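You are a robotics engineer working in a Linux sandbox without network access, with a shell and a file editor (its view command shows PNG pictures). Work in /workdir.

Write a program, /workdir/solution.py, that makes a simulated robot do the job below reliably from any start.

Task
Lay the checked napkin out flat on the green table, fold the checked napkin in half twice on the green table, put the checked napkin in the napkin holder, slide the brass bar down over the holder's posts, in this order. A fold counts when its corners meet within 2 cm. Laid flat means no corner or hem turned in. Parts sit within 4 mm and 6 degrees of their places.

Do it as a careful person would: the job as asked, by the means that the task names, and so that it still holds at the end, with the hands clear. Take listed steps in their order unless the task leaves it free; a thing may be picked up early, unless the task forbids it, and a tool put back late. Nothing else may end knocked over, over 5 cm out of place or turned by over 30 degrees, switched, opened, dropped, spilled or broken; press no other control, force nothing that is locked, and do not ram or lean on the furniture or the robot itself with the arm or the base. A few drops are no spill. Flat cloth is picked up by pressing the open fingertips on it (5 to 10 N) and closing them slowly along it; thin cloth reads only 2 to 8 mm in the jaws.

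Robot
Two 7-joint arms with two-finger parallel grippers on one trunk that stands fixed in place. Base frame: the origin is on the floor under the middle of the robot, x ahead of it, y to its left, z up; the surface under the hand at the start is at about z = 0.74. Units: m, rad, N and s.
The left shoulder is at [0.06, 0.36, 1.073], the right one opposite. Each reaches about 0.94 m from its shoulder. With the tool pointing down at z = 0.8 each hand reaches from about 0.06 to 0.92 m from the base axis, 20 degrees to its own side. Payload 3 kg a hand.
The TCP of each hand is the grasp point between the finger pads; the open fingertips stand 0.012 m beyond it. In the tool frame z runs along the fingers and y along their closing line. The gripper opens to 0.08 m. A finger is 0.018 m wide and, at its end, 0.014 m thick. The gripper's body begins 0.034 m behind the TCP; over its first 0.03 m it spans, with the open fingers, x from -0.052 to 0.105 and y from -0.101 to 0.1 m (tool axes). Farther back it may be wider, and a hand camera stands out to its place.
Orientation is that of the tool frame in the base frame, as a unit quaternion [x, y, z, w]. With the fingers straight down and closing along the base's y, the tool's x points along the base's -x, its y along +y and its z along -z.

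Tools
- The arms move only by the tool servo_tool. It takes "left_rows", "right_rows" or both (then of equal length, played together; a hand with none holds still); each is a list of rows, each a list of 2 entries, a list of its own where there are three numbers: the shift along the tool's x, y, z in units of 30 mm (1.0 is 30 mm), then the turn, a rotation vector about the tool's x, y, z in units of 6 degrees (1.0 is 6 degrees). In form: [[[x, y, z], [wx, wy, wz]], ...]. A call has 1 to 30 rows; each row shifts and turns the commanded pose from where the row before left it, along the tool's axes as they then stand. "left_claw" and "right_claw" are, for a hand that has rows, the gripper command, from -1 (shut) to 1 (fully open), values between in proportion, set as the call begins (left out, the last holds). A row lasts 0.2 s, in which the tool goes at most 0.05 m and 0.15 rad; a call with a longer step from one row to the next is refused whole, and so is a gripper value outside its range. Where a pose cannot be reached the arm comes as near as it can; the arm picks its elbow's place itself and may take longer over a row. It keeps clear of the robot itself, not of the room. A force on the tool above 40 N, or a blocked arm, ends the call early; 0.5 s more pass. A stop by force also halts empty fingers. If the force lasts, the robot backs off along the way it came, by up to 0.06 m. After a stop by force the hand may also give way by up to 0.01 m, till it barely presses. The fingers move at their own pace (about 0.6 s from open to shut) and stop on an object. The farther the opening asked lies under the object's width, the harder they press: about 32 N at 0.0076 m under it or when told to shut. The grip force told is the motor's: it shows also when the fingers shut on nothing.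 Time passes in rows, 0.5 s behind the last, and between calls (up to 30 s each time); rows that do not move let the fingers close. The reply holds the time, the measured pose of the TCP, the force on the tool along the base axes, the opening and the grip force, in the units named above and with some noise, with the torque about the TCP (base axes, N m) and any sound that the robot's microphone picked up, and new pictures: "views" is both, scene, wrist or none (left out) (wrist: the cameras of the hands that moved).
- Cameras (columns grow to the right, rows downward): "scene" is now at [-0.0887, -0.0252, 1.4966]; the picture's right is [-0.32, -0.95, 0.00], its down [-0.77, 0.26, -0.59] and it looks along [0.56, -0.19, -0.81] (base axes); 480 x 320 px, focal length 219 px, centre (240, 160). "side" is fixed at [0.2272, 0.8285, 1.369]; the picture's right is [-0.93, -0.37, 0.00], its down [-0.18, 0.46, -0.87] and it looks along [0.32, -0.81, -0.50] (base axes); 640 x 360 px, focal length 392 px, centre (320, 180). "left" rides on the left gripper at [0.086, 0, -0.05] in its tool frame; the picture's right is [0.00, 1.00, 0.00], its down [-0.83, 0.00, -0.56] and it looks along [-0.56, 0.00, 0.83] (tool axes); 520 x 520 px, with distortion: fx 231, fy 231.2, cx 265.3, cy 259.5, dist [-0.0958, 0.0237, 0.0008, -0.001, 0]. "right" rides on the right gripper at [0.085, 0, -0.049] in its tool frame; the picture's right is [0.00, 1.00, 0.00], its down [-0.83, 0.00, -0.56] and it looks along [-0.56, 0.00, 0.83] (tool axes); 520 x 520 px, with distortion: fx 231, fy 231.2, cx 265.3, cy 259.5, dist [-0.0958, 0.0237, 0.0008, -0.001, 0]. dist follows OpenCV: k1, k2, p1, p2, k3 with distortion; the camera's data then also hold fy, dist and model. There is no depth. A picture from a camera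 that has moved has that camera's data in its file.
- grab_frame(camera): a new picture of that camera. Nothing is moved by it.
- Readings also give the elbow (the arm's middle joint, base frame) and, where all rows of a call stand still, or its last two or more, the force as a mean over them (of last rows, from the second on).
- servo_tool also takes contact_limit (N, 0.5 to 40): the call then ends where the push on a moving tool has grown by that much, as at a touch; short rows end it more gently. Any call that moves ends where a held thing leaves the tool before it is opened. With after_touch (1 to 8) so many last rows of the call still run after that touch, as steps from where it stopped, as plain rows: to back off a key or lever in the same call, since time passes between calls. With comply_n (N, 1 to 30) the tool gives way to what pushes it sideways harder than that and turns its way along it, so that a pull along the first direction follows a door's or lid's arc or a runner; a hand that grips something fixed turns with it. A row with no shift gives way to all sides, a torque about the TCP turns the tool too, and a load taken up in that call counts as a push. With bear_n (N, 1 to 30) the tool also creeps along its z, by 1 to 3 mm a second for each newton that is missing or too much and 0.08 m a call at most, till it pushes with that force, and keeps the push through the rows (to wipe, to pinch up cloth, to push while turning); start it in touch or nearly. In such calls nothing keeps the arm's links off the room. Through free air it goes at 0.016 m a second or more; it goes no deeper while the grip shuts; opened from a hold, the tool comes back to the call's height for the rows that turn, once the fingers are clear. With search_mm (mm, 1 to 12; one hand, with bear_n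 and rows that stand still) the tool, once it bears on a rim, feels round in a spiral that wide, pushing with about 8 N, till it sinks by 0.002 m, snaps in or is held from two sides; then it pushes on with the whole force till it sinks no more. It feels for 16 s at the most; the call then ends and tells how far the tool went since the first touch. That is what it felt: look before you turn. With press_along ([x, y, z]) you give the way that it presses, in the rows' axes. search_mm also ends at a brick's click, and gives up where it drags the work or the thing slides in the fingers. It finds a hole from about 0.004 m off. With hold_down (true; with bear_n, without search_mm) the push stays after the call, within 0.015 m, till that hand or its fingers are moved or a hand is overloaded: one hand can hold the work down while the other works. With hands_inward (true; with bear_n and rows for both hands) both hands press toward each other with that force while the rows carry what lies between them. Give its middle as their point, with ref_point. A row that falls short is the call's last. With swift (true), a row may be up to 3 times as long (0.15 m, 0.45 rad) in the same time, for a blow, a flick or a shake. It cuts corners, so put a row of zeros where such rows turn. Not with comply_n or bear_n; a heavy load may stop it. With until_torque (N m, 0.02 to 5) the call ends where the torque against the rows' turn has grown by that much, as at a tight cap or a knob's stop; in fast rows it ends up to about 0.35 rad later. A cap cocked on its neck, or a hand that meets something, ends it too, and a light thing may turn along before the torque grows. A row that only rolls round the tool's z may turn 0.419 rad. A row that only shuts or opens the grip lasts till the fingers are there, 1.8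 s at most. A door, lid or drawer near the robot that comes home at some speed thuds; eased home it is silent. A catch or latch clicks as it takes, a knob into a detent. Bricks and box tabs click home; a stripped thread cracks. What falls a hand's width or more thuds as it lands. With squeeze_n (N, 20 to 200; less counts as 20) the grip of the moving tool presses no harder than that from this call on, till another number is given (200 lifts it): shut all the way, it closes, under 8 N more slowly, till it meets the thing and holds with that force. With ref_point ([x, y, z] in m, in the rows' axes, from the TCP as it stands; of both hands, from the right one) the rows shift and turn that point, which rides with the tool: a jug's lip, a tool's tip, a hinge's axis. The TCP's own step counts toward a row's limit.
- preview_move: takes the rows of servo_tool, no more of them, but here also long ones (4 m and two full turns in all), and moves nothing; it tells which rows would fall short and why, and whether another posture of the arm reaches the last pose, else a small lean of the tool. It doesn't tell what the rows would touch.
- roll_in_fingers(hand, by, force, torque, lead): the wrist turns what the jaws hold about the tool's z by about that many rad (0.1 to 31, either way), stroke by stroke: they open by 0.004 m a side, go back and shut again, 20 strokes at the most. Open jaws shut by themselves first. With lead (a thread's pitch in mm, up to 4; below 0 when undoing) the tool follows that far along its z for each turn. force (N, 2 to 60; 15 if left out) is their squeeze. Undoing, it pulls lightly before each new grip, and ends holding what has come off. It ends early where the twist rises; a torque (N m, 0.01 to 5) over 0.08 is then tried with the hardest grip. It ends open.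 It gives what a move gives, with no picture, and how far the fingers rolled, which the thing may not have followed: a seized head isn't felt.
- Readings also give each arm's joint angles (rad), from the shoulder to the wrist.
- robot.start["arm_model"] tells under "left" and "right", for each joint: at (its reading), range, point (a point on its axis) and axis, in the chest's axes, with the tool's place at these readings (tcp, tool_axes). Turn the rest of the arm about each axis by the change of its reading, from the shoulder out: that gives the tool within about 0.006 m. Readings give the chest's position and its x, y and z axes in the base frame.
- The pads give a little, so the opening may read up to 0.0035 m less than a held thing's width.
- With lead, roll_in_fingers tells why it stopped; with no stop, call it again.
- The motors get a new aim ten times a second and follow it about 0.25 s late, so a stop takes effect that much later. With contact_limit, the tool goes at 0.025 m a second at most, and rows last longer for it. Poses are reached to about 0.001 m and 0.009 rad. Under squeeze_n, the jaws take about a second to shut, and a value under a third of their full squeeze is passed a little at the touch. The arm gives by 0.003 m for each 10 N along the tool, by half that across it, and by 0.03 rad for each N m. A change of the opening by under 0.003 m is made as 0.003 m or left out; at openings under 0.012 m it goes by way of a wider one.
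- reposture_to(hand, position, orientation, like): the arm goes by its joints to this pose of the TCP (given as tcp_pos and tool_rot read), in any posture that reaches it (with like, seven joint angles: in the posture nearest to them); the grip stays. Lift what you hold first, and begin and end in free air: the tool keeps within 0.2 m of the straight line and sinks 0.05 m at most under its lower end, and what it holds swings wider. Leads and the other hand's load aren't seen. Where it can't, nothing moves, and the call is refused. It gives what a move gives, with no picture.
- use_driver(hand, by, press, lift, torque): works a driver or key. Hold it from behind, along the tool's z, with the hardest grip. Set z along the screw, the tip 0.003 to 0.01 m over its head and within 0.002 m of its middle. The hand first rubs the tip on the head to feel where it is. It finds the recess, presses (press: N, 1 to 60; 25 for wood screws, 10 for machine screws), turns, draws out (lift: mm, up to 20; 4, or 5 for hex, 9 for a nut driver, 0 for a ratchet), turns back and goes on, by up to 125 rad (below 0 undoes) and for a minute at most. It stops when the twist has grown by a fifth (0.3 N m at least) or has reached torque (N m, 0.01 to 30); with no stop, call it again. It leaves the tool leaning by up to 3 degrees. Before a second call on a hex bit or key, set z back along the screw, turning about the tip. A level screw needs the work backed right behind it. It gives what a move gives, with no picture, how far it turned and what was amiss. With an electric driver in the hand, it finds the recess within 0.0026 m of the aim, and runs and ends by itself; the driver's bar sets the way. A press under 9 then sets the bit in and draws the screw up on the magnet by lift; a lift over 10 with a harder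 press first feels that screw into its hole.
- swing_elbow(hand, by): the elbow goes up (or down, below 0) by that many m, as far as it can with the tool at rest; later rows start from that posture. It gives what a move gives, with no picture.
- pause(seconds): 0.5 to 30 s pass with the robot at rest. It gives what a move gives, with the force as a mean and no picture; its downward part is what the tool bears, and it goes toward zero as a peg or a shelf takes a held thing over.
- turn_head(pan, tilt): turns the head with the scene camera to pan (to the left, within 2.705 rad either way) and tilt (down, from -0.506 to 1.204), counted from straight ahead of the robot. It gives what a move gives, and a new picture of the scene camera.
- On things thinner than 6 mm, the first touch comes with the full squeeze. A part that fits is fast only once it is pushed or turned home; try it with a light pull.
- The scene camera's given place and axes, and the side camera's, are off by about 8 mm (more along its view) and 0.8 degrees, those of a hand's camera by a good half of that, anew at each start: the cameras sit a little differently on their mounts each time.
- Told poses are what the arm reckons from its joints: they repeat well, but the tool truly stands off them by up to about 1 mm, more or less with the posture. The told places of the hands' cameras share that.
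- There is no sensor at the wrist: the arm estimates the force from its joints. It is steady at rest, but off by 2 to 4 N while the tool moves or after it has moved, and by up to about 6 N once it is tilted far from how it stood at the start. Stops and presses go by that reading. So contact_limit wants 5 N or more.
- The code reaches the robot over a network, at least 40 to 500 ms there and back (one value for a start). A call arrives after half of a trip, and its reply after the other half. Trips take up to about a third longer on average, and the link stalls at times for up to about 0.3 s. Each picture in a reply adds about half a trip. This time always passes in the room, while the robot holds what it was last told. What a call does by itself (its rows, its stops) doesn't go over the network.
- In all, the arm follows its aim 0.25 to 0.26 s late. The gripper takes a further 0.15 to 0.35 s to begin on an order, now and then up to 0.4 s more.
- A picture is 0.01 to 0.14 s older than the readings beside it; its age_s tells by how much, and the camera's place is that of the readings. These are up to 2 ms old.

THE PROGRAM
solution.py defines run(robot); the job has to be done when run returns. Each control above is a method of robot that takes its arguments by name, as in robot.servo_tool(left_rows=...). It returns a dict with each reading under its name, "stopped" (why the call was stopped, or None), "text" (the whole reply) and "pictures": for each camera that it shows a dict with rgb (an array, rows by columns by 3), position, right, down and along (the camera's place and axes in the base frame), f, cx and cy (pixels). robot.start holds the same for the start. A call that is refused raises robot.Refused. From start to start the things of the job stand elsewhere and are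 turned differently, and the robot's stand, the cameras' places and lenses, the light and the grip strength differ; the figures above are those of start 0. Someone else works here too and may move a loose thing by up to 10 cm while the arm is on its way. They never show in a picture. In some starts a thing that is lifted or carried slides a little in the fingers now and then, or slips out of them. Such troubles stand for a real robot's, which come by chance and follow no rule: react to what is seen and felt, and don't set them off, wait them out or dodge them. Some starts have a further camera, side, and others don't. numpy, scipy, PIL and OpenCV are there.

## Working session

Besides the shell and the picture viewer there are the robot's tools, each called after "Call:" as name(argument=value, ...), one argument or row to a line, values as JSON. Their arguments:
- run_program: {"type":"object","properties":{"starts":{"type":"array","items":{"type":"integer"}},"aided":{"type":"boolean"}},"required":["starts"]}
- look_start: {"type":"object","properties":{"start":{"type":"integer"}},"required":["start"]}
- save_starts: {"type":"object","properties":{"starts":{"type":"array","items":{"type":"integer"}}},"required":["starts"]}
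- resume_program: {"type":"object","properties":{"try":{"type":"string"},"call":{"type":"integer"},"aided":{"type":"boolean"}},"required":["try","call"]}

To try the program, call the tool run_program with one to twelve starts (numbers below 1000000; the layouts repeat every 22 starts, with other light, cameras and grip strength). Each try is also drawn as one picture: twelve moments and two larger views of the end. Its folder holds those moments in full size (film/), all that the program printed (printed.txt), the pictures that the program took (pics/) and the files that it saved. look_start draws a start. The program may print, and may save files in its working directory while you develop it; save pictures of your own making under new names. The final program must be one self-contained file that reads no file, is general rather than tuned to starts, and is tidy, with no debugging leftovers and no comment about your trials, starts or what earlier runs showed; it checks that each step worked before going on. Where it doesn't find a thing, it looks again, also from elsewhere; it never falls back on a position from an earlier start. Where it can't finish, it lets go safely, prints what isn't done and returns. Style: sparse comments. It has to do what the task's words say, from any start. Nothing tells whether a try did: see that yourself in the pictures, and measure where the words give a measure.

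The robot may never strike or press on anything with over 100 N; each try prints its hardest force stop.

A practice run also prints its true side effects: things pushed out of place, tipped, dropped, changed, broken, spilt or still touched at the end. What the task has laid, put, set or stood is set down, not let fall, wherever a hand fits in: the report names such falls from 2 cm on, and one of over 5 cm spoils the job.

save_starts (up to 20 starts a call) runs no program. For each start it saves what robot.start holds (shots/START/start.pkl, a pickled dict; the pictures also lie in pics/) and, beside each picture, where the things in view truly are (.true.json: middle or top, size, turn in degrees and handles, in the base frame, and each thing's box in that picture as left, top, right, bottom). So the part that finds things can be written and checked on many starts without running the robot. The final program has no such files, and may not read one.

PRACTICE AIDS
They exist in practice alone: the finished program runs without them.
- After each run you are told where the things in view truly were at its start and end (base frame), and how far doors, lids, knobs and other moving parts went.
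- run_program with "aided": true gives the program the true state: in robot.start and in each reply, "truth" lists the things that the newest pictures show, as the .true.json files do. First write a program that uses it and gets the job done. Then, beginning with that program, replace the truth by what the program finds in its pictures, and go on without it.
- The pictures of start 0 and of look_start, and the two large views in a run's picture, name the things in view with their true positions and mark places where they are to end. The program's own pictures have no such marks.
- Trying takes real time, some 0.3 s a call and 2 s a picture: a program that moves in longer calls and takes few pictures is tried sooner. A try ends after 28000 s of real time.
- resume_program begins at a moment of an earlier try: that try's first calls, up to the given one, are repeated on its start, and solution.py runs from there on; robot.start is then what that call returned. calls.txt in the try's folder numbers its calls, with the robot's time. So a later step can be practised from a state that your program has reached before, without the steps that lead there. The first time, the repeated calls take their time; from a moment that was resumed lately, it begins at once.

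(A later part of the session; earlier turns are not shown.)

```bash
cd /workdir/src; cat job.py; cat x2.py; cat q.sh guard.py xlib.py
```

```text
class Job(Flattening):
    def __init__(self, robot):
        super().__init__(robot)
        self.done = 0

    def midline_grips(self, shape, insets):
        """Grips on the line that halves the napkin across the track, so far inside its left and its right edge."""
        corners, ends = self.corners(shape), []
        for near, far, sense, inset in zip(corners[:2], corners[:1:-1], (-1, 1), insets):
            along = unit(far - near)
            inward = sense * left_of(along)
            a, b = (shape.inside(p + max(inset, 0.025) * inward, way, 0) for p, way in ((near, along), (far, -along)))
            middle, count = shape.halfway(a, b)
            log('   halfway %.1f count %.2f len %.3f' % ((middle - (a + b) / 2) @ along * 1000, count, norm(b - a)))  #dev
            middle = middle if abs(count - SIDE / CHECK) < 0.8 else (a + b) / 2
            ends.append(shape.inside(middle - 0.02 * inward, inward, 0) + inset * inward)
        grips = self.double_grip(ends)
        draw(shape, [], 'mid', ends)  #dev
        return grips if self.reachable(grips) else None

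    def fold(self, grips, inset, **pinch):
        """Pinches the napkin up along its middle, so that its halves hang together, and lays them down."""
        if not self.pinch(grips, **pinch):
            return False
        gaps(self.bot, 'lifted')  #dev
        way = ((0, 0.19), (0.03, 0.155), (0.09, 0.11), (0.17, 0.06), (0.22, 0.035), (0.25, 0.022), (0.27, 0.013))
        up = grips["left"][0], 0.19, heading(self.chord())
        stations = self.first_fitting([[up] + [(self.track(top - s, inset + 0.005), z, ACROSS) for s, z in way]
                                       for top in (0.42, 0.4, 0.38, 0.35)])
        self.carry(stations[:2], 0.03)
        self.bot.call("pause", seconds=1)
        gaps(self.bot, 'hang')  #dev
        self.lay(self.abreast(stations[2:]), 0.02)
        self.napkin = stations[-1][0] + self.chord() / 2 + 0.07 * U
        self.let_go(HANDS, 0.04)
        self.released, self.trailing = [], U
        return True

    def is_folded(self, shape, length):
        """Tells whether the outline is half a napkin wide and this long, with no layer standing out."""
        short, long = map(norm, shape.sides())
        log('folded?', '%.4f %.4f fill %.3f' % (short, long, shape.area / short / long)); gaps(self.bot, 'FOLDED', False); draw(shape, [], 'folded')  #dev
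        return 0.145 < short < SIDE / 2 + 0.014 and length - 0.025 < long < length + 0.016 and shape.area > 0.85 * short * long

    def shove(self, shape, goal, axis, turn):
        """Slides the folded napkin to the goal by its middle, with the fingertips on this axis, and turns it."""
        xy = shape.box().mean(0)
        self.stroke((xy, tool(either_way("right", xy, axis + turn / 2) - turn / 2)), goal, 10, 1.06 * turn)
        self.napkin = goal

    def fold_twice(self):
        """Tells whether both folds were made."""
        self.done = 0
        grips = self.flatten(lambda shape: self.midline_grips(shape, (0.035, 0.035)))
        self.done = 1
        if not self.fold(grips, 0.035, gaps=(0.045,), forces=(14, 14)):
            return False
        for _ in range(5):
            shape = self.survey()
            if not self.is_folded(shape, SIDE):
                return False
            axis = heading(shape.sides()[1])
            turn = wrap(heading(U) - axis - 45, 180) + 45
            grips = abs(turn) < 15 and self.midline_grips(shape, (0.02, 0.014))
            if not grips:
                self.shove(shape, self.track(0.22, 0.095), axis, turn)
                self.trailing = -W
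            elif self.fold(grips, 0.02, gaps=(0.08, 0.065, 0.05, 0.04, 0.03, 0.024, 0.018, 0.013), forces=(16, 12), least=0.0027):
                return True
        return False

    def stow(self):
        """Takes the folded napkin by its last fold and lays it into the holder; tells whether it lies there."""
        self.find_holder()
        for _ in range(4):
            shape = self.survey()
            if not self.is_folded(shape, SIDE / 2):
                return False
            self.done = 2
            left, right = self.corners(shape)[:2]
            along = unit(right - left)
            inward = left_of(along)
            grips = self.double_grip([shape.inside(p, inward, 0) + 0.024 * inward for p in (left + 0.02 * along, right - 0.014 * along)])
            if not self.reachable(grips):
                self.shove(shape, self.track(0.24, 0.09), heading(along), wrap(ACROSS - heading(along)))
            elif self.pinch(grips, np.arange(0.056, 0.012, -0.008), (12, 10), inward) and self.bring(grips["left"][0], inward):
                return self.lies_in_holder()
        return False

    def bring(self, left, inward):
        """Carries what both hands hold into the holder, or back on the table if a hand loses it."""
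        side, across = norm(self.chord()) / 2 - 0.003, self.holder[1] - 180
        lift = [(left + 0.11 * inward, z, heading(self.chord())) for z in (0.15, 0.25)]
        way = ((0.1, 0.25), (0.1, 0.181), (0.085, 0.161), (0.04, 0.126), (-0.02, 0.075), (-0.036, 0.05), (-0.042, 0.032))
        stations = [(self.in_holder(x, side), z, across) for x, z in way]
        held = self.carry(lift + stations[:1], 0.025) and self.holds(HANDS)
        gaps(self.bot, 'over')  #dev
        if not held:
            stations = [(self.track(s, 0.03), z, ACROSS) for s, z in ((0.38, 0.25), (0.36, 0.16), (0.22, 0.04), (0.16, 0.013))]
        self.lay(self.abreast(stations), 0.02)
        self.napkin = self.bot.tips("left")[:2] + self.chord() / 2
        self.let_go(HANDS, 0.03)
        self.bot.shift(HANDS, 0.04 * UP)
        return held

    def lies_in_holder(self):
        self.find_holder()
        view = self.bot.view("right")
        keep(self.bot, view, 'in'); corners(self.bot); gaps(self.bot, 'STOWED', False); draw(Outline(view, self.holder[0], FLOOR + 0.006, (0.4, 0.4)), [], 'in')  #dev
        return True

    def bar_in_hand(self, view, expected):
        """The pose of the bar's top face in the tool's axes, measured near the expected one; None if it isn't there."""
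        p, rot = self.bot.pos("right"), self.bot.rot("right")
        pose = self.bot.gap("right") > 0.02 and find_held_bar(view, p + rot.apply(expected[0]), rot * expected[1])
        keep(self.bot, view, 'held'); pose and log('   INHAND', 1000 * (rot.inv().apply(pose[0] - p) - expected[0]), (expected[1].inv() * rot.inv() * pose[1]).as_rotvec(degrees=True), miss(self.bot, 'brass bar', (pose[0], heading(pose[1].apply([1, 0, 0])))), self.bot.gap('right'))  #dev
        return pose and (rot.inv().apply(pose[0] - p), rot.inv() * pose[1])

    def draw_bar_back(self, shift):
        """Slides the bar away from the holder, with the fingertips on its top."""
        bot, (top, angle) = self.bot, self.bar
        rot = tool(either_way("right", top, angle))
        bot.move(self.arcs({"right": (tip_at(top, top[2] + 0.015, rot), rot)}), **claws(["right"], 0.06))
        if not bot.shift(["right"], -0.022 * UP, step=0.005, contact_limit=6):
            bot.shift(["right"], 0 * UP, 0 * UP, shift, step=0.004, bear_n=12)
        st(bot, 'bar drawn')  #dev
        bot.shift(["right"], 0.05 * UP)

    def take_bar(self):
        """Grasps the bar so that the hand's camera sees one of its holes, and gives its pose in the hand, or None."""
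        bot, (top, angle) = self.bot, self.bar
        rot = tool(angle, -16 * towards(angle))
        p = tip_at(top[:2] - 0.028 * towards(angle), top[2] - 0.012, rot)
        bot.move(self.arcs({"right": (p + 0.025 * UP, rot)}), **claws(["right"], 0.042))
        bot.move({"right": (p, rot)}, step=0.005, contact_limit=8)
        held = None
        if norm(bot.pos("right") - p) < 0.005:
            bot.jaws(["right"], 0)
            held = rot.inv().apply(top - bot.pos("right")), rot.inv() * level(angle)
            post_in_hole = norm(top[:2] - POST * towards(angle) - self.in_holder(0, -POST)) < 0.01
            held = held if post_in_hole else self.bar_in_hand(bot.view("right"), held)
        st(bot, 'bar taken')  #dev
        return held

    def bar_to(self, held, xy, z, angle):
        """The hand's pose that puts the top face of the held bar there."""
        rot = level(angle) * held[1].inv()
        return xyz(xy, z) - rot.apply(held[0]), rot

    def thread_bar(self, taken):
        """Slides the held bar down over the posts, or else puts it back where it lay."""
        bot, above, (home, angle) = self.bot, POST_TOP + 0.024, self.bar
        stations = [(home, above + 0.025, angle), (self.holder[0], above + 0.025, self.holder[1])]
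        if self.holder_xy(home)[0] < -0.12 and abs(angle - self.holder[1]) < 25:
            low = ((-0.05, SEATED + 0.012), (-0.035, above + 0.004), (0, above + 0.004))
            stations = [(home, SEATED + 0.012, angle)] + [(self.in_holder(x, 0), z, self.holder[1]) for x, z in low]
        way = [self.bar_to(taken, *station) for station in stations]
        bot.move({"right": way}, step=0.025, turn=4)
        for x, y in ((0, 0), (0, 0), (0, 0.002), (0, -0.002), (0.002, 0), (-0.002, 0)):
            view = bot.view("right")
            held = self.bar_in_hand(view, taken)
            pos, rot, agrees = HOLDER.fit(view, self.holder[0], level(self.holder[1]), LYING)
            log('   holder %.2f' % agrees.mean(), miss(bot, 'napkin holder', (pos, heading(rot.apply([1, 0, 0])))))  #dev
            if not held or agrees.mean() < 0.3:
                break
            self.holder = pos, heading(rot.apply([1, 0, 0]))
            hover, seat = (self.bar_to(held, self.in_holder(x, y), z, self.holder[1]) for z in (above, SEATED - 0.002))
            if not bot.move({"right": hover}, step=0.005, turn=2, contact_limit=9):
                continue
            log('   hover', x, y, bar_off(bot))  #dev
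            bot.move({"right": seat}, step=0.005, contact_limit=9)
            st(bot, 'bar down')  #dev
            if bot.pos("right")[2] < seat[0][2] + 0.01 or bot.gap("right") < 0.02:
                return
            bot.move({"right": (hover[0] + 0.02 * UP, None)}, step=0.01)
        if bot.gap("right") > 0.02:
            bot.move({"right": way[::-1]}, step=0.02, turn=4)
            bot.move({"right": self.bar_to(taken, home, home[2] - 0.003, angle)}, step=0.005, contact_limit=8)

    def seat_bar(self):
        for _ in range(12):
            self.find_holder()
            self.find_bar()
            (x, y), z = self.holder_xy(self.bar[0]), self.bar[0][2]
            if abs(x) < 0.006 and abs(y) < 0.008 and z < SEATED + 0.008 and abs(self.bar[1] - self.holder[1]) < 2.5:
                return
            if z < RIM and 0.113 < abs(x) < 0.156:
                self.draw_bar_back(xyz(self.in_holder(0.165 * np.sign(x), y) - self.bar[0][:2], 0))
                continue
            held = self.take_bar()
            if held:
                self.thread_bar(held)
            self.let_go(["right"], 0.042)
        raise Failed("the bar did not go over the posts")

    def work(self):
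        self.find_layout()
        while not DEV['bar'] and not (self.fold_twice() and self.stow()):  #dev=while not (self.fold_twice() and self.stow()):
            if self.moves_left <= 0:
                raise Failed("the folds did not hold")
            self.moves_left -= 1
        self.done = 3
        self.seat_bar()
        self.done = 4

    def withdraw(self):
        """Sets down whatever the hands hold and takes them clear."""
        bot = self.bot
        for hand in HANDS:
            if 0.0008 < bot.gap(hand) < 0.03:
                bot.move({hand: (xyz(bot.pos(hand), TABLE + 0.016), None)}, step=0.005, contact_limit=8)
                self.let_go([hand], 0.05)
        bot.move({hand: (xyz(bot.pos(hand), max(bot.pos(hand)[2], TABLE + 0.2)), None) for hand in HANDS})


STEPS = ("laying the napkin flat", "folding it twice", "putting it in the holder", "sliding the bar over the posts")


def run(robot):
    job = Job(robot)
    try:
        job.work()
    except (Failed, robot.Refused) as trouble:
        print(f"Stopped: {trouble}. Not done: {', '.join(STEPS[job.done:])}.")
    job.withdraw()
    log('END', job.done, 'real %.0f' % (time.time() - T0), 't %.0f' % job.bot.s['t'])  #dev
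import os
def variant():
    q=open('/workdir/queue.txt').read().strip().split('\n')
    for i,l in enumerate(q):
        try: os.close(os.open('/workdir/locks/%d'%i,os.O_CREAT|os.O_EXCL))
        except FileExistsError: continue
        log('=== VARIANT',l); return l
    return q[-1]
NS=[0]
def snap(b,tag,h='left'):
    v=b.view(h); cv2.imwrite('s%02d_%s.png'%(NS[0],tag),v.rgb.astype(np.uint8)[230:480,140:390,::-1]); NS[0]+=1
def slip(b,g):
    snap(b,'%.3f'%g); n=thing(b,'checked napkin')
    if not n: return
    k=np.array(n['own_corners']); u=np.c_[[U,W,[0,0]],UP]
    log('   SLIP %.3f'%g,*[(u@(k[i]-k[m])*1000).round() for i,m in((0,1),(3,2),(1,2))],'e%.0f'%(2000*(k.mean(0)[:2]-b.tips('left')[:2])@U),*['| F%.0f g%.4f %.0f'%(b.force(h)[2],b.gap(h),b.s[h+'_grip_force']) for h in HANDS])
def fold2(j,insets=(.02,.014),stow=False,**pinch):
    sh=j.survey(); grips=j.midline_grips(sh,insets); DEV['each']=slip
    if j.fold(grips,.02,least=.0027,**pinch):
        j.is_folded(j.survey(),SIDE/2)
def only(j,insets=(.02,.014),**pinch):
    sh=j.survey(); grips=j.midline_grips(sh,insets); DEV['each']=slip
    if j.pinch(grips,least=.001,**pinch):
        j.carry([(grips['left'][0],.19,heading(j.chord()))],.03); j.bot.call('pause',seconds=1); gaps(j.bot,'hang'); snap(j.bot,'hang')
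def side(j,tag,p):
    b=j.bot; v=b.view('left'); cv2.imwrite('s%02d_%s.png'%(NS[0],tag),v.rgb.astype(np.uint8)[:,:,::-1]); NS[0]+=1
    n=thing(b,'checked napkin')
    if n: log('   REL',tag,*[(np.c_[[U,W,[0,0]],UP]@(np.array(k)-b.tips('right'))*1000).round() for k in n['own_corners']])
def solo(j,inset=.016,lean=40,both=False,**pinch):
    b=j.bot; sh=j.survey(); grips=j.midline_grips(sh,(.02,inset)); xy,rot=grips['right']; yaw=yaw_lean(rot)[0]
    if not both: grips={'right':(xy,tool(yaw))}
    if not j.pinch(grips,least=.0027,**pinch): return
    at=lambda s,z,l:(lambda r:(tip_at(j.track(s,.13),TABLE+z,r),r))(tool(yaw,-l*W))
    if both:
        j.carry([(grips['left'][0],.27,heading(j.chord()))],.03); gaps(b,'hang'); b.jaws(['left'],.06); b.shift(['left'],xyz(-.08*W,.04))
    else: b.move({'right':[(b.pos('right')+.1*UP,tool(yaw,-.5*lean*W)),(b.pos('right')+.25*UP,tool(yaw,-lean*W))]},step=.02,turn=4)
    b.move({'right':at(.42,.27,lean),'left':(xyz(j.track(.2,-.08),TABLE+.2),tool(20,15*U))},step=.03); b.call('pause',seconds=1); side(j,'hang',0)
    b.move({'right':[at(.42,.235,lean),at(.385,.195,lean),at(.3,.13,lean)],'left':[(xyz(j.track(.15,-.12),TABLE+.25),None)]*3},step=.02); side(j,'mid',0)
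    b.move({'right':[at(.21,.07,lean),at(.15,.04,.8*lean),at(.11,.02,.7*lean)]},step=.02); side(j,'down',0)
    j.let_go(['right'],.04); j.napkin=j.track(.22,.13); j.is_folded(j.survey(),SIDE/2)
def tab(j,over=.052,out=.004,F=10,lean=30,rl=30,off=0,go=True):
    b=j.bot; sh=j.survey(); g=j.midline_grips(sh,(.02,.014)); w=unit(g['right'][0]-g['left'][0]); u=left_of(w)
    edge=g['left'][0]-.02*w+off*u; xy=edge+((over+out)/2-out)*w; yaw=heading(u)-180; DEV['each']=slip
    b.move({'right':(xyz(g['right'][0]+.2*w,TABLE+.15),None)})
    if not j.pinch({'left':(xy,tool(yaw))},gaps=list(np.arange(over+out,.012,-.012)),forces=(F,),anchor=w): return
    slip(b,9); DEV['each']=lambda b,g:0
    if not go: return
    tip=edge+over*w; r=tool(yaw,lean*w); b.move({'left':(tip_at(tip,TABLE+.04,r),r)},step=.01,turn=4); slip(b,8)
def about(j):
    for _ in range(2):
        xy=j.napkin; a=30 if not _ else -60
        j.stroke((xy,tool(either_way('right',xy,a-45)+45)),j.track(.22,.095),10,-90*1.06); j.napkin=j.track(.22,.095)
    sh=j.survey(); axis=heading(sh.sides()[1]); turn=wrap(30-axis,180); log('turn',turn)
    if abs(turn)>10: j.shove(sh,j.track(.22,.095),axis,turn)
    j.look(j.overhead(j.napkin),.38); log('READY',NCALL[0])
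def tab2(j,over=.04,out=.004,F=10,roll=30,ll=25,off=0,up=.028,pitch=0,gaps=(.08,.055,.035,.02),lead=.02,inl=.014):
    b=j.bot; sh=j.survey(); g=j.midline_grips(sh,(inl,.02)); w=unit(g['right'][0]-g['left'][0]); u=left_of(w); a=heading(w)
    edge=g['right'][0]+.02*w+off*u; xy=edge-((over+out)/2-out)*w; yaw=heading(u)
    if not j.pinch({'right':(xy,tool(yaw))},gaps=list(np.arange(over+out,.012,-.012)),forces=(F,),anchor=-w,lift=0): return
    tip=edge-over*w; r=tool(yaw,-roll*w); b.move({'right':[(b.pos('right')+.008*UP,None),(xyz(tip,TABLE+up)-r.apply(.012*UP),r)]},step=.01,turn=5); snap(b,'tab','right'); rel(j,'tab')
    lp=g['left'][0]+.004*w; ly=yaw_lean(g['left'][1])[0]; lr=tool(ly,ll*w)
    if not j.pinch({'left':(lp,lr)},gaps=gaps,forces=(12,),lift=0): return
    rel(j,'both'); snap(b,'both'); span=norm(tip-lp)
    def at(left,z,k,across=ACROSS):
        w=towards(across); u=left_of(w); d=across-a; R=tool(yaw+d,-roll*w+k*pitch*u); L=tool(ly+d,ll*w)
        return {'left':(tip_at(left,TABLE+z,L),L),'right':(xyz(left+span*w-k*lead*u,TABLE+z+up*(1-k)+.01*k)-R.apply(.012*UP),R)}
    def way(l): return {h:[p[h] for p in l] for h in HANDS}
    b.move(way([at(lp,.19,0,a),at(j.track(.42,.025),.19,0)]),step=.03); b.call('pause',seconds=1); rel(j,'hang'); snap(b,'hang'); snap(b,'hang','right')
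    j.lay(way([at(j.track(.42-s,.025),z,k) for s,z,k in ((.03,.155,0),(.09,.11,.3),(.17,.06,.7),(.22,.035,1),(.25,.022,1),(.27,.013,1))]),.02); rel(j,'laid'); snap(b,'laid','right')
    j.napkin=j.track(.22,.09); j.let_go(HANDS,.04); j.is_folded(j.survey(),SIDE/2)
def rel(j,tag):
    b=j.bot; b.view('right'); n=thing(b,'checked napkin')
    if n: k=np.array(n['own_corners']); log('   REL',tag,*[(np.c_[[U,W,[0,0]],UP]@(p-b.tips('right'))*1000).round() for p in k],b.gap('left'),b.gap('right'))
def run(robot):
    j=Job(robot); j.holder=(np.array([.441,-.019,RIM]),90); j.bar=(np.array([.277,-.019,BAR_TOP]),90); j.front=.2; j.near=np.array([.293,-.351])
    j.bot.mount['right']=np.array([.004,.001,-.003,-.002,.004,-.009]); j.napkin=np.array([.533,-.322])
    exec(variant(),globals(),dict(j=j,b=j.bot))
_run=run
def run(robot):
    import traceback
    try: _run(robot)
    except Exception: log('CRASH',traceback.format_exc()); print('CRASH')

import time,pickle
np.set_printoptions(precision=3,suppress=True,linewidth=250,legacy='1.25')
T0=time.time()
DEV=dict(moves=80,real=2400,bar=False,each=lambda b,g:0)
LOG=open('log.txt','w')
def log(*a):
    print(*a,file=LOG,flush=True)
def thing(b,name):
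    return next((t for t in b.s.get('truth',None) or [] if t['name']==name and 'centre' in t),None)
def st(b,tag):
    log(tag,'t%.0f'%b.s['t'],*[f"| {h[0]} {b.pos(h)} Fz{b.force(h)[2]} g{b.gap(h)} {b.s[h+'_grip_force']}" for h in HANDS if norm(b.pos(h)-PARKED)>.02])
def corners(b):
    n=thing(b,'checked napkin')
    if n: log('     K call',NCALL[0],'real %.0f'%(time.time()-T0),n['own_corners'],n['lies_open'],'top',n['top_z'])
    else: log('     K call',NCALL[0],'real %.0f'%(time.time()-T0),'[[]] 0 top')
def gaps(b,tag,look=True):
    if 'truth' not in b.s: return
    if look: b.view('right')
    n=thing(b,'checked napkin')
    if n:
        k=np.array(n['own_corners']); u=np.c_[[U,W,[0,0]],UP]; near=[(i,m) for i in range(4) for m in range(i) if norm(k[i]-k[m])<.12]
        log('   GAPS',tag,'max %.0f'%max([0]+[1000*norm((k[i]-k[m])[:2]) for i,m in near]),*['%d%d%s'%(i,m,(u@(k[i]-k[m])*1000).round().astype(int).tolist()) for i,m in near],'top',n['top_z'],'at',n['centre'][:2])
def miss(b,name,pose):
    t=thing(b,name)
    return t and np.r_[(pose[0]-t['centre'])[:2]*1000,(pose[0][2]-t['centre'][2])*1000,wrap(pose[1]-t['yaw'],180)].round(1)
def bar_off(b):
    if 'truth' not in b.s: return
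    b.view('right'); t,h=thing(b,'brass bar'),thing(b,'napkin holder')
    return t and h and (np.subtract(t['centre'],h['centre'])*1000,wrap(t['yaw']-h['yaw'],90))
_call=Bot.call
NCALL=[0]
def _logged(self,name,**a):
    r=_call(self,name,**a); NCALL[0]+=1
    extra=[l for l in r['text'].split('\n') if not l.startswith(('t:','left_','right_','chest','head','left joints allow','right joints allow','stops so far'))]
    if extra and name!='grab_frame': log('   !!',NCALL[0],name,r['t'],' / '.join(extra)[:220])
    return r
Bot.call=_logged
NPIC=[0]
def draw(o,tips=(),tag='',extra=()):
    if not o.found: return
    im=o.rgb.clip(0,255).astype(np.uint8).copy()
    for t in tips:
        c=tuple(o.grid.pixel(t['at']).round().astype(int).tolist())
        cv2.circle(im,c,4,(0,0,255) if t['score']>.3 else (255,255,0),1); cv2.putText(im,'%.0f'%(100*t['score']),(c[0]+5,c[1]),0,.6,(0,0,0),2)
    for p in extra: cv2.drawMarker(im,tuple(o.grid.pixel(p).round().astype(int).tolist()),(0,255,255),0,13,2)
    r,c=o.grid.pixel(o.centre)[::-1]
    im=cv2.getRectSubPix(im,(380,380),(float(c),float(r)))
    cv2.imwrite('d%02d_%s.png'%(NPIC[0],tag),im[:,:,::-1]); NPIC[0]+=1
NKEEP=[0]
def keep(b,view,tag):
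    pickle.dump(dict({k:(v.astype(np.uint8) if k=='rgb' else v) for k,v in view.__dict__.items()},truth=b.s.get('truth')),open('k%02d_%s.pkl'%(NKEEP[0],tag),'wb')); NKEEP[0]+=1cat: q.sh: No such file or directory
```

```bash
cd /workdir; ls; cat q.sh mk.py bs.sh seq.py mo.py; cat src/station.py
```

```text
__pycache__
bs.sh
dev.py
ed.py
fake.py
feat.pkl
last.sh
lastn.sh
lk.py
locks
lv.py
mk.py
mk.sh
mo.py
mont.py
mounts44.npy
old
pics
pin.py
q.sh
queue.txt
rep.sh
runs
seq.py
sheet.py
shots
solution.py
src
src_011
src_016
src_021
src_044
src_051
start0
sum.py
surv.pkl
t1.py
t10.py
t11.py
t12.py
t2.py
t3.py
t4.py
t5.py
t6.py
t7.py
t8.py
t9.py
v
# q.sh 'variant' ...
rm -rf /workdir/locks; mkdir /workdir/locks; printf '%s\n' "$@" > /workdir/queue.txt
# mk.py [final | key=value ...]
import sys,re,py_compile
final=sys.argv[1:]==['final']
parts=['base','vis','shape','hands','parts']+([] if final else ['xlib'])+['station','cloth','job']
out=[]
for p in parts:
    for l in open(f'/workdir/src/{p}.py'):
        if final and '#dev=' in l: l=re.match(' *',l).group()+l.split('#dev=')[1]
        elif final and '#dev' in l: continue
        out.append(l)
s=''.join(out)
if not final:
    for a in sys.argv[1:]:
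        if '=' in a: s+='DEV.update(%s)\n'%a
        else: s+=open(f'/workdir/src/{a}.py').read()
open('/workdir/solution.py','w').write(s); py_compile.compile('/workdir/solution.py',doraise=True)
for d in $(ls -d /workdir/runs/$1* | sort -t t -k3 -n); do echo "${d##*start}: $(grep -E 'bar taken|left the tool|hover|bar down|bar drawn|FOUND brass|END|CRASH|contrast|passed its' $d/log.txt | sed -E 's/bar taken.* g([0-9.]+) ([0-9.]+)/T(\1)/; s/.*stopped in (row [0-9]+).*left the tool.*/SLIP/; s/.*passed its.*/FORCE/; s/ *hover (.*) \(array\(\[(.*)\]\).*/H[\2]/; s/bar down.*r \[.* ([0-9.]+) *\] Fz.*/D\1/; s/bar drawn.*/DRAWN/; s/FOUND brass.*\) (\[.*)/F\1/; s/contrast /c/' | tr '\n' ' ' | tr -s ' ')"; done
import sys,glob,re,os
for d in sorted(glob.glob('/workdir/runs/'+sys.argv[1]+'*'),key=lambda d:int(d.split('start')[-1])):
    L=open(d+'/log.txt').read(); op=re.findall(r'K call (\d+) real (\d+) .*\]\] ([\d.]+) top',L)
    acts=[re.sub(r'[-\d.]+$','',os.path.basename(f)[4:-4]) for f in sorted(glob.glob(d+'/d[0-9]*.png'))]
    print(d.split('/')[-1][9:].ljust(3),' '.join('%s>%s'%(o[2][1:] if float(o[2])<1 else '1.',a[:5]) for o,a in zip(op,acts+['']*9)),'|real',op[-1][1],'prev',L.count('PREVIEW'),'!!',len(re.findall('!!(?!.*by as much)',L)),'TB' if 'Traceback' in open(d+'/printed.txt').read() else '')
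import sys,cv2,numpy as np
# mo.py out cols size files...
out,cols,size=sys.argv[1],int(sys.argv[2]),int(sys.argv[3])
ims=[]
for f in sys.argv[4:]:
    im=cv2.imread(f)
    s=size/max(im.shape[:2]); im=cv2.resize(im,None,fx=s,fy=s,interpolation=cv2.INTER_AREA if s<1 else cv2.INTER_CUBIC)
    cv2.putText(im,f.split('/')[-1][:-4],(4,16),0,0.5,(0,255,255),1)
    ims.append(im)
H=max(i.shape[0] for i in ims);W=max(i.shape[1] for i in ims)
ims=[cv2.copyMakeBorder(i,0,H-i.shape[0],0,W-i.shape[1],cv2.BORDER_CONSTANT) for i in ims]
while len(ims)%cols: ims.append(ims[0]*0)
cv2.imwrite(out,np.vstack([np.hstack(ims[r:r+cols]) for r in range(0,len(ims),cols)]))


# The napkin is laid along a track beside the holder, where both hands reach: U runs along it and W from left to right.
ACROSS = -60.0
U, W = towards(ACROSS + 90), towards(ACROSS)
PARKED = np.array([0.42, 0.35, TABLE + 0.27])
CAMERA = np.array([0.086, 0, -0.05])


class Failed(Exception):
    pass


class Station:
    """The robot at the table: finds the things there and gets the hands about."""

    def __init__(self, robot):
        self.bot = Bot(robot)
        self.holder = self.bar = None
        self.napkin = np.array([0.55, -0.6])

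    def arcs(self, goals):
        """Ways up, across and down to the goals."""
        ways = {}
        for hand, (p, rot) in goals.items():
            here, top = self.bot.pos(hand), TABLE + 0.13
            out = here[:2] - SHOULDER[hand]
            ways[hand] = [(xyz(SHOULDER[hand] + unit(out) * max(norm(out), 0.37), max(here[2], top)), None),
                          (xyz(p, max(p[2], top)), rot), (p, rot)]
        return ways

    def go(self, goals):
        """Takes empty hands to poses in free air, and untwists the arms where that is needed."""
        bot = self.bot
        bot.move(self.arcs(goals), **claws(goals, 0.08))
        for hand, (p, rot) in goals.items():
            if norm(bot.pos(hand) - p) > 0.015:
                bot.move(self.arcs({hand: (p, rot)}))
            if norm(bot.pos(hand) - p) > 0.015 or abs(bot.s[hand + "_joint angles"][2]) > 0.7:
                log('REPOSTURE', hand, bot.pos(hand), p)  #dev
                bot.reposture(hand, p, rot)

    def look(self, xy, height, yaw=0):
        """A picture by the right hand's camera from above this place, with the left hand out of the way."""
        rot = tool(yaw, -16 * towards(yaw))
        goals = {"left": (PARKED, tool(ACROSS)), "right": (xyz(xy, TABLE + height) - rot.apply(CAMERA), rot)}
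        if norm(self.bot.pos("left") - PARKED) < 0.015:
            del goals["left"]
        self.go(goals)
        return self.bot.view("right")

    def overhead(self, xy):
        """The place nearest to xy over which the right camera can stand."""
        out = xy - SHOULDER["right"]
        return SHOULDER["right"] + unit(out) * np.clip(norm(out), 0.32, 0.66)

    def locate(self, name, finder, places, height):
        """Looks from one place after the other until the thing shows, and then measures it from straight above."""
        for xy in places:
            for _ in range(3):
                pose = finder(self.look(self.overhead(xy), height))
                if not pose:
                    break
                if norm(self.overhead(pose[0][:2]) - self.overhead(xy)) < 0.02:
                    log('FOUND', name, pose, miss(self.bot, name, pose))  #dev
                    return pose
                xy = pose[0][:2]
        raise Failed(f"the {name} was not found")

    def find_holder(self):
        places = [self.holder[0][:2]] if self.holder else []
        places += [np.array(xy) for xy in ((0.45, -0.05), (0.6, -0.1), (0.45, 0.15), (0.45, -0.3), (0.6, -0.4), (0.5, -0.65))]
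        self.holder = self.locate("napkin holder", find_holder_in, places, 0.32)

    def find_bar(self):
        places = [self.bar[0][:2]] if self.bar else []
        places += [self.in_holder(x, y) for x, y in ((-0.16, 0), (0, 0), (-0.1, -0.2), (-0.1, 0.15), (0.15, 0), (0.1, -0.25))]
        self.bar = self.locate("brass bar", find_bar_in, places, 0.27)

    def find_layout(self):
        self.go({"left": (PARKED, tool(ACROSS))})
        self.find_holder()
        poses = ((0.05, 0.06, 0.34, 0), (-0.05, 0.05, 0.27, 170), (0.04, -0.07, 0.35, 90), (-0.06, -0.05, 0.28, 0))
        mount = find_mount([self.look(self.in_holder(x, y), height, yaw) for x, y, height, yaw in poses], *self.holder)
        log('MOUNT', mount)  #dev
        if mount is not None:
            self.bot.mount["right"] = mount
        self.find_holder()
        self.find_bar()
        beside = self.in_holder(0, -0.3)
        self.front = table_front(self.look(self.overhead(beside - [0.1, 0]), 0.38), beside)
        passing = self.holder[0][:2] + 0.214 * W
        self.near = passing + U * (max(0.293, self.front + 0.028) - passing[0]) / U[0]
        log('LAYOUT', self.front, self.near)  #dev

    def in_holder(self, x, y):
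        """A place by the holder's own axes: its posts stand on y."""
        pos, angle = self.holder
        return pos[:2] + x * towards(angle - 90) + y * towards(angle)

    def holder_xy(self, p):
        return level(90 - self.holder[1]).apply(xyz(p, RIM) - self.holder[0])[:2]

    def track(self, along, across):
        return self.near + along * U + across * W

    def surface(self, xy):
        return FLOOR if abs(self.holder_xy(xy)).max() < INSIDE else TABLE

    def survey(self):
        """The napkin's outline."""
        others = [self.track(0.2, 0.15), self.track(0.1, 0.45), self.holder[0][:2], self.track(0.5, 0.3), self.track(0.5, -0.1)]
        for xy in [self.napkin] + others:
            for height in (0.38, 0.42, 0.5):
                shape = Outline(self.look(self.overhead(xy), height), self.overhead(xy), self.surface(xy) + 0.002)
                if not shape.found:
                    break
                xy = self.napkin = shape.centre
                if shape.whole or height == 0.5:
                    corners(self.bot)  #dev
                    return shape
        raise Failed("the napkin was not found")

    def is_clear(self, poses):
        """Tells whether a gripper in these poses keeps off the holder, its board and the bar."""
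        spans = [((x, -0.12, RIM - 0.007), (x, 0.12, RIM - 0.007)) for x in (-0.113, -INSIDE, INSIDE, 0.113)]
        for side in (-1, 1):
            spans += [((-0.113, side * y, RIM), (0.113, side * y, RIM)) for y in (INSIDE, 0.125)]
            spans += [((0, side * POST, RIM), (0, side * POST, POST_TOP)), ((-0.19, side * 0.15, BOARD), (0.118, side * 0.15, BOARD))]
        points = [np.linspace(*(xyz(self.in_holder(x, y), z) for x, y, z in span), 20) for span in spans]
        points = np.vstack(points + [self.bar[0] + np.outer(np.linspace(-0.135, 0.135, 20), xyz(towards(self.bar[1]), 0))])
        for p, rot in poses:
            x, y, z = rot.inv().apply(points - p).T
            body = (z < -0.029) & (((abs(x + 0.008) < 0.05) & (abs(y) < 0.106)) | ((x > 0) & (x < 0.111) & (abs(y) < 0.022)))
            if (body | ((z < 0.016) & (abs(x) < 0.016) & (abs(y) < 0.058))).any():
                return False
        return True

    def fits(self, ways):
        """Tells whether the arms can go these ways without meeting anything."""
        return all(map(self.is_clear, self.bot.paths(ways, 0.012, 8).values())) and self.bot.can(ways)


def table_front(view, xy):
    """The x of the table's near edge, followed from a place on the table toward the robot."""
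    grid = Grid(xy - [0.2, 0], (0.4, 0.1), 0.002)
    rgb, seen = view.sample(grid.at(TABLE))
    red, blue, _ = view.tints(cv2.blur(rgb, (3, 3)))
    green = (seen & (abs(red) < 0.1) & (abs(blue) < 0.12)).mean(1) > 0.5
    return grid.xy[ndimage.binary_opening(green, iterations=8).argmax(), 0, 0]
```

```bash
cd /workdir; cat src/shape.py src/vis.py; ls tries 2>/dev/null | tail -20; cat tries/056_start2/log.txt 2>/dev/null | tail -70
```

```text
SIDE = 0.33
CHECK = SIDE / 28
BITE = 0.06


class Outline:
    """The napkin's silhouette as a closed line (anticlockwise, 2 mm steps), with the run of its checks."""

    def __init__(self, view, centre, z, size=(0.7, 0.9)):
        self.grid = grid = Grid(centre, size, 0.0015)
        self.mask, seen = cloth_mask(view, grid, z)
        self.area = self.mask.sum() * grid.res ** 2
        self.share = self.area / SIDE ** 2
        self.found = self.share > 0.02
        if not self.found:
            return
        seen[[0, -1]] = seen[:, [0, -1]] = False
        self.whole = not (grow(self.mask, 2) & ~seen).any()
        self.centre = grid.xy[self.mask].mean(0)
        self.rgb = view.sample(grid.at(z))[0]
        line = max(cv2.findContours(self.mask.astype(np.uint8), cv2.RETR_EXTERNAL, cv2.CHAIN_APPROX_NONE)[0], key=len)
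        line = ndimage.gaussian_filter1d(grid.world(line[:, 0]), 1.0, axis=0, mode="wrap")
        if cross(line, np.roll(line, -1, 0)).sum() < 0:
            line = line[::-1]
        line = np.vstack([line, line[:1]])
        run = np.r_[0, np.cumsum(np.linalg.norm(np.diff(line, axis=0), axis=1))]
        self.line = np.stack([np.interp(np.arange(0, run[-1], 0.002), run, c) for c in line.T], 1)
        self.depth = (ndimage.distance_transform_edt(self.mask) - ndimage.distance_transform_edt(~self.mask)) * grid.res
        self.stripes = np.sqrt(np.maximum(view.tints(self.rgb)[0] - 0.15, 0))
        xx, xy, yy = (ndimage.gaussian_filter(self.stripes, 2, order=order) for order in ((2, 0), (1, 1), (0, 2)))
        weave = (xx - yy + 2j * xy) ** 2 * (self.depth > 0.007)
        self.weave = ndimage.gaussian_filter(weave, 7) / (ndimage.gaussian_filter(np.abs(weave), 7) + 1e-12)

    def read(self, image, xy):
        col, row = np.moveaxis(self.grid.pixel(xy), -1, 0)
        return ndimage.map_coordinates(image, [np.atleast_1d(row), np.atleast_1d(col)], order=1)

    def askew(self, xy, direction):
        """The angle between a direction and the checks at these places, in degrees."""
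        return abs(wrap(np.degrees(np.angle(self.read(self.weave, xy).mean())) / 4 - heading(direction), 90))

    def tips(self):
        """The convex vertices; 'score' tells how much each looks like one of the napkin's own corners."""
        line, n = self.line, len(self.line)
        back, ahead = np.roll(line, 11, 0) - line, np.roll(line, -11, 0) - line
        angle = np.degrees(np.arctan2(cross(ahead, back), (ahead * back).sum(1))) % 360
        tips = []
        for i in np.flatnonzero((angle <= ndimage.minimum_filter1d(angle, 19, mode="wrap")) & (angle < 158)):
            arms = [line[(i + s * np.arange(3, 19)) % n] for s in (1, -1)]
            (p, a, bend_a), (q, b, bend_b) = fit_line(arms[0]), fit_line(arms[1])
            opening = np.degrees(np.arctan2(cross(a, b), a @ b)) % 360
            at = p + a * cross(q - p, b) / cross(a, b) if 40 < opening < 140 else line[i]
            blunt = norm(at - line[i])
            at = at if blunt < 0.008 else line[i]
            inward = towards(heading(a) + opening / 2)
            skew = np.hypot(self.askew(at + 0.025 * a + 0.012 * inward, a), self.askew(at + 0.025 * b + 0.012 * inward, b))
            cost = ((opening - 90) / 20) ** 2 + (skew / 20) ** 2 + (blunt / 0.009) ** 2 + ((bend_a + bend_b) / 0.005) ** 2
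            tips.append(dict(at=at, index=i, ahead=a, back=b, inward=inward, opening=opening, blunt=blunt, score=np.exp(-cost)))
        return tips

    def hems(self, tips):
        """Pairs of tips with the cloth to the left of their chord, and the log odds that one whole hem joins them."""
        line, n, cells = self.line, len(self.line), self.grid.xy[self.mask]
        tangent = (np.roll(line, -6, 0) - np.roll(line, 6, 0)) @ [1, 1j]
        tangent /= np.abs(tangent) + 1e-9
        along_checks = (self.read(self.weave, line + 0.014 * np.c_[-tangent.imag, tangent.real]) / tangent ** 4).real
        bulk = [np.sum(np.linalg.norm(cells - tip["at"], axis=1) < 0.06) * self.grid.res ** 2 / (np.pi * 0.03 ** 2) for tip in tips]
        for a, bulk_a in zip(tips, bulk):
            for b, bulk_b in zip(tips, bulk):
                arc = (a["index"] + np.arange((b["index"] - a["index"]) % n)) % n
                along = unit(b["at"] - a["at"])
                if 0.19 < norm(b["at"] - a["at"]) < 0.42 and np.mean(cross(cells - a["at"], along) > 0) < 0.35:
                    bulge = max(cross(line[arc] - a["at"], along).max(), 0)
                    yield a, b, (1.1 + 1.7 * (a["score"] + b["score"]) - 1.45 * (bulk_a + bulk_b) - 19 * bulge
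                                 - 14 * abs(0.002 * len(arc) - SIDE) + 1.8 * along_checks[arc[8:-8]].mean())

    def bite(self, target, closing):
        """The place near the target where both open fingertips stand well on the cloth."""
        shifts = np.mgrid[-0.04:0.041:0.002, -0.04:0.041:0.002].reshape(2, -1).T
        cost = np.linalg.norm(shifts, axis=1)
        for side in (-1, 1):
            cost += 1.5 * np.maximum(0.008 - self.read(self.depth, target + shifts + side * (BITE / 2 + 0.005) * towards(closing)), 0)
        return target + shifts[cost.argmin()]

    def inside(self, start, way, depth):
        """The first place that lies this deep within the outline, on a ray that begins a little before start."""
        ray = start + np.outer(np.arange(-0.04, 0.12, 0.001), way)
        return ray[np.argmax(self.read(self.depth, ray) >= depth)]

    def halfway(self, a, b):
        """The place between two hems that has equally many checks to either side, and the number of all these checks."""
        along, run = unit(b - a), np.arange(0, norm(b - a), 0.001)
        band = a + run[:, None, None] * along + np.linspace(-CHECK, CHECK, 12)[:, None] * left_of(along)
        profile = self.read(self.stripes, band).mean(1)
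        wave = (profile - ndimage.gaussian_filter1d(profile, 15)) * np.exp(-1j * np.pi * run / CHECK)
        count = np.unwrap(np.angle(ndimage.gaussian_filter1d(wave, 14, mode="constant"))) / np.pi + run / CHECK + 0.5
        return a + along * np.interp(round((count[0] + count[-1]) / 2), count, run), count[-1] - count[0]

    def corners(self, first):
        """The outline's four outermost places, anticlockwise from the one that lies most in the direction first."""
        box = np.roll(self.box(), -np.argmax(self.box() @ first), 0)
        return np.array([self.line[np.argmax(self.line @ (box[i] - box[i - 2]))] for i in range(4)])

    def sides(self):
        box = self.box()
        return sorted((box[1] - box[0], box[2] - box[1]), key=norm)

    def box(self):
        """The corners of the smallest rectangle round the outline, anticlockwise."""
        corners = cv2.boxPoints(cv2.minAreaRect((self.line * 1000).astype(np.float32))).astype(float) / 1000
        return corners if cross(corners[1] - corners[0], corners[2] - corners[1]) > 0 else corners[::-1]


def fit_line(points):
    middle = points.mean(0)
    along = np.linalg.svd(points - middle, full_matrices=False)[2][0]
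    along = along if along @ (points[-1] - points[0]) > 0 else -along
    return middle, along, np.std(cross(points - middle, along))


class View:
    """A picture with its camera's place; 'blind' marks the pixels that the own gripper hides."""

    def __init__(self, pic, tcp=None, rot=None, gap=0.08):
        self.rgb = np.array(pic["rgb"], np.float32)
        self.told = np.array(pic["position"], float), Rot.from_matrix(np.array([pic["right"], pic["down"], pic["along"]], float).T)
        self.adjust(np.zeros(6))
        self.K = np.array([[pic["f"], 0, pic["cx"]], [0, pic.get("fy", pic["f"]), pic["cy"]], [0, 0, 1.0]])
        self.dist = np.array(pic.get("dist", np.zeros(5)), float)
        self.blind = np.zeros(self.rgb.shape[:2], np.uint8)
        if tcp is not None:
            g = gap / 2
            parts = [[(x, s * y, z) for x in (-0.016, 0.016) for y, z in shape] for s in (-1, 1) for shape in (
                [(g - 0.008, 0.018), (g + 0.02, 0.018), (g - 0.008, -0.02), (g + 0.028, -0.02)],
                [(g - 0.002, -0.01), (g + 0.026, -0.005), (g + 0.005, -0.05), (g + 0.05, -0.05)])]
            for part in parts:
                uv = self.project(tcp + rot.apply(part))[0]
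                cv2.fillConvexPoly(self.blind, cv2.convexHull(uv.round().astype(np.int32)), 1)
            self.blind[int(self.project(tcp + rot.apply([0.02, 0, -0.025]))[0][1]):] = 1
        smooth = cv2.blur(self.rgb, (5, 5))
        green = is_green(smooth) & (self.blind == 0)
        self.table = np.median(smooth[green], axis=0) if green.sum() > 500 else np.array([120.0, 145.0, 112.0])

    def tints(self, rgb):
        """How much redder, bluer and brighter than the table these colours are."""
        (red, blue), (red0, blue0) = hues(rgb), hues(self.table)
        return red - red0, blue - blue0, rgb[..., 1] / self.table[1]

    def adjust(self, mount):
        """Puts the camera off its told place by a shift and a turn in its own axes."""
        (p, rot), self.adjusted = self.told, mount.any()
        self.p, self.R = p + rot.apply(mount[:3]), (rot * Rot.from_rotvec(mount[3:])).as_matrix()
        return self

    def project(self, points):
        c = (np.asarray(points) - self.p) @ self.R
        z = np.maximum(c[..., 2], 1e-4)
        x, y = c[..., 0] / z, c[..., 1] / z
        r2 = np.minimum(x * x + y * y, 4.0)
        k1, k2, p1, p2, k3 = self.dist
        k = 1 + r2 * (k1 + r2 * (k2 + r2 * k3))
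        u = x * k + 2 * p1 * x * y + p2 * (r2 + 2 * x * x)
        v = y * k + 2 * p2 * x * y + p1 * (r2 + 2 * y * y)
        uv = np.stack([self.K[0, 0] * u + self.K[0, 2], self.K[1, 1] * v + self.K[1, 2]], -1)
        return np.clip(uv, -2000, 2000), (c[..., 2] > 0.005) & (r2 < 4.0)

    def sample(self, points):
        uv, ahead = self.project(points)
        uv = uv.astype(np.float32)
        rgb = cv2.remap(self.rgb, uv, None, cv2.INTER_LINEAR)
        blind = cv2.remap(self.blind, uv, None, cv2.INTER_NEAREST, borderMode=cv2.BORDER_CONSTANT, borderValue=1)
        return rgb, ahead & (blind == 0)


class Grid:
    """A level raster; rows run along x and columns along y."""

    def __init__(self, centre, size, res):
        self.res = res
        self.shape = tuple(int(s / res) for s in np.broadcast_to(size, 2))
        self.origin = np.array(centre[:2], float) - res * (np.array(self.shape) - 1) / 2
        self.xy = self.origin + res * np.stack(np.indices(self.shape), -1)

    def at(self, z):
        return np.dstack([self.xy, np.full(self.shape, z)])

    def world(self, col_row):
        return self.origin + self.res * np.asarray(col_row, float)[..., ::-1]

    def pixel(self, xy):
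        return ((np.asarray(xy)[..., :2] - self.origin) / self.res)[..., ::-1]


def disc(radius):
    return cv2.getStructuringElement(cv2.MORPH_ELLIPSE, (2 * int(radius) + 1,) * 2)


def grow(mask, radius):
    return cv2.dilate(mask.astype(np.uint8), disc(radius)) > 0


def shrink(mask, radius):
    return cv2.erode(mask.astype(np.uint8), disc(radius)) > 0


def hues(rgb):
    rgb = np.asarray(rgb, np.float32) + 3
    return np.log(rgb[..., 0] / rgb[..., 1]), np.log(rgb[..., 2] / rgb[..., 1])


def is_green(rgb):
    red, blue = hues(rgb)
    return (red < -0.06) & (blue < -0.02) & (rgb[..., 1] > 30)


def cloth_mask(view, grid, z):
    """The napkin's silhouette on a level raster, and the cells of the raster that the view covers."""
    rgb, seen = view.sample(grid.at(z))
    red, blue, _ = view.tints(cv2.GaussianBlur(rgb, (0, 0), 0.0008 / grid.res))
    checks = seen & (red > 0.65) & (blue > 0.1 - 0.2 * red) & (rgb[..., 0] > 30)
    checks = grow(shrink(checks, 0.002 / grid.res + 0.5), 0.002 / grid.res + 0.5)
    wood = cv2.blur(blue, (5, 5)) < -0.12 - 0.1 * red
    near = grow(checks, 0.03 / grid.res)
    body = shrink(grow(checks, 0.02 / grid.res), 0.02 / grid.res)
    mask = seen & near & ((red > 0.14) | (body & (rgb[..., 0] > 245))) & (body | ~wood)
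    mask = shrink(grow(shrink(mask, 1), 4), 3)
    labels, n = ndimage.label(mask)
    if not (checks & mask).any():
        return np.zeros_like(mask), seen
    best = np.argmax(np.bincount(labels[checks & mask]))
    return ndimage.binary_fill_holes(labels == best), seen
```

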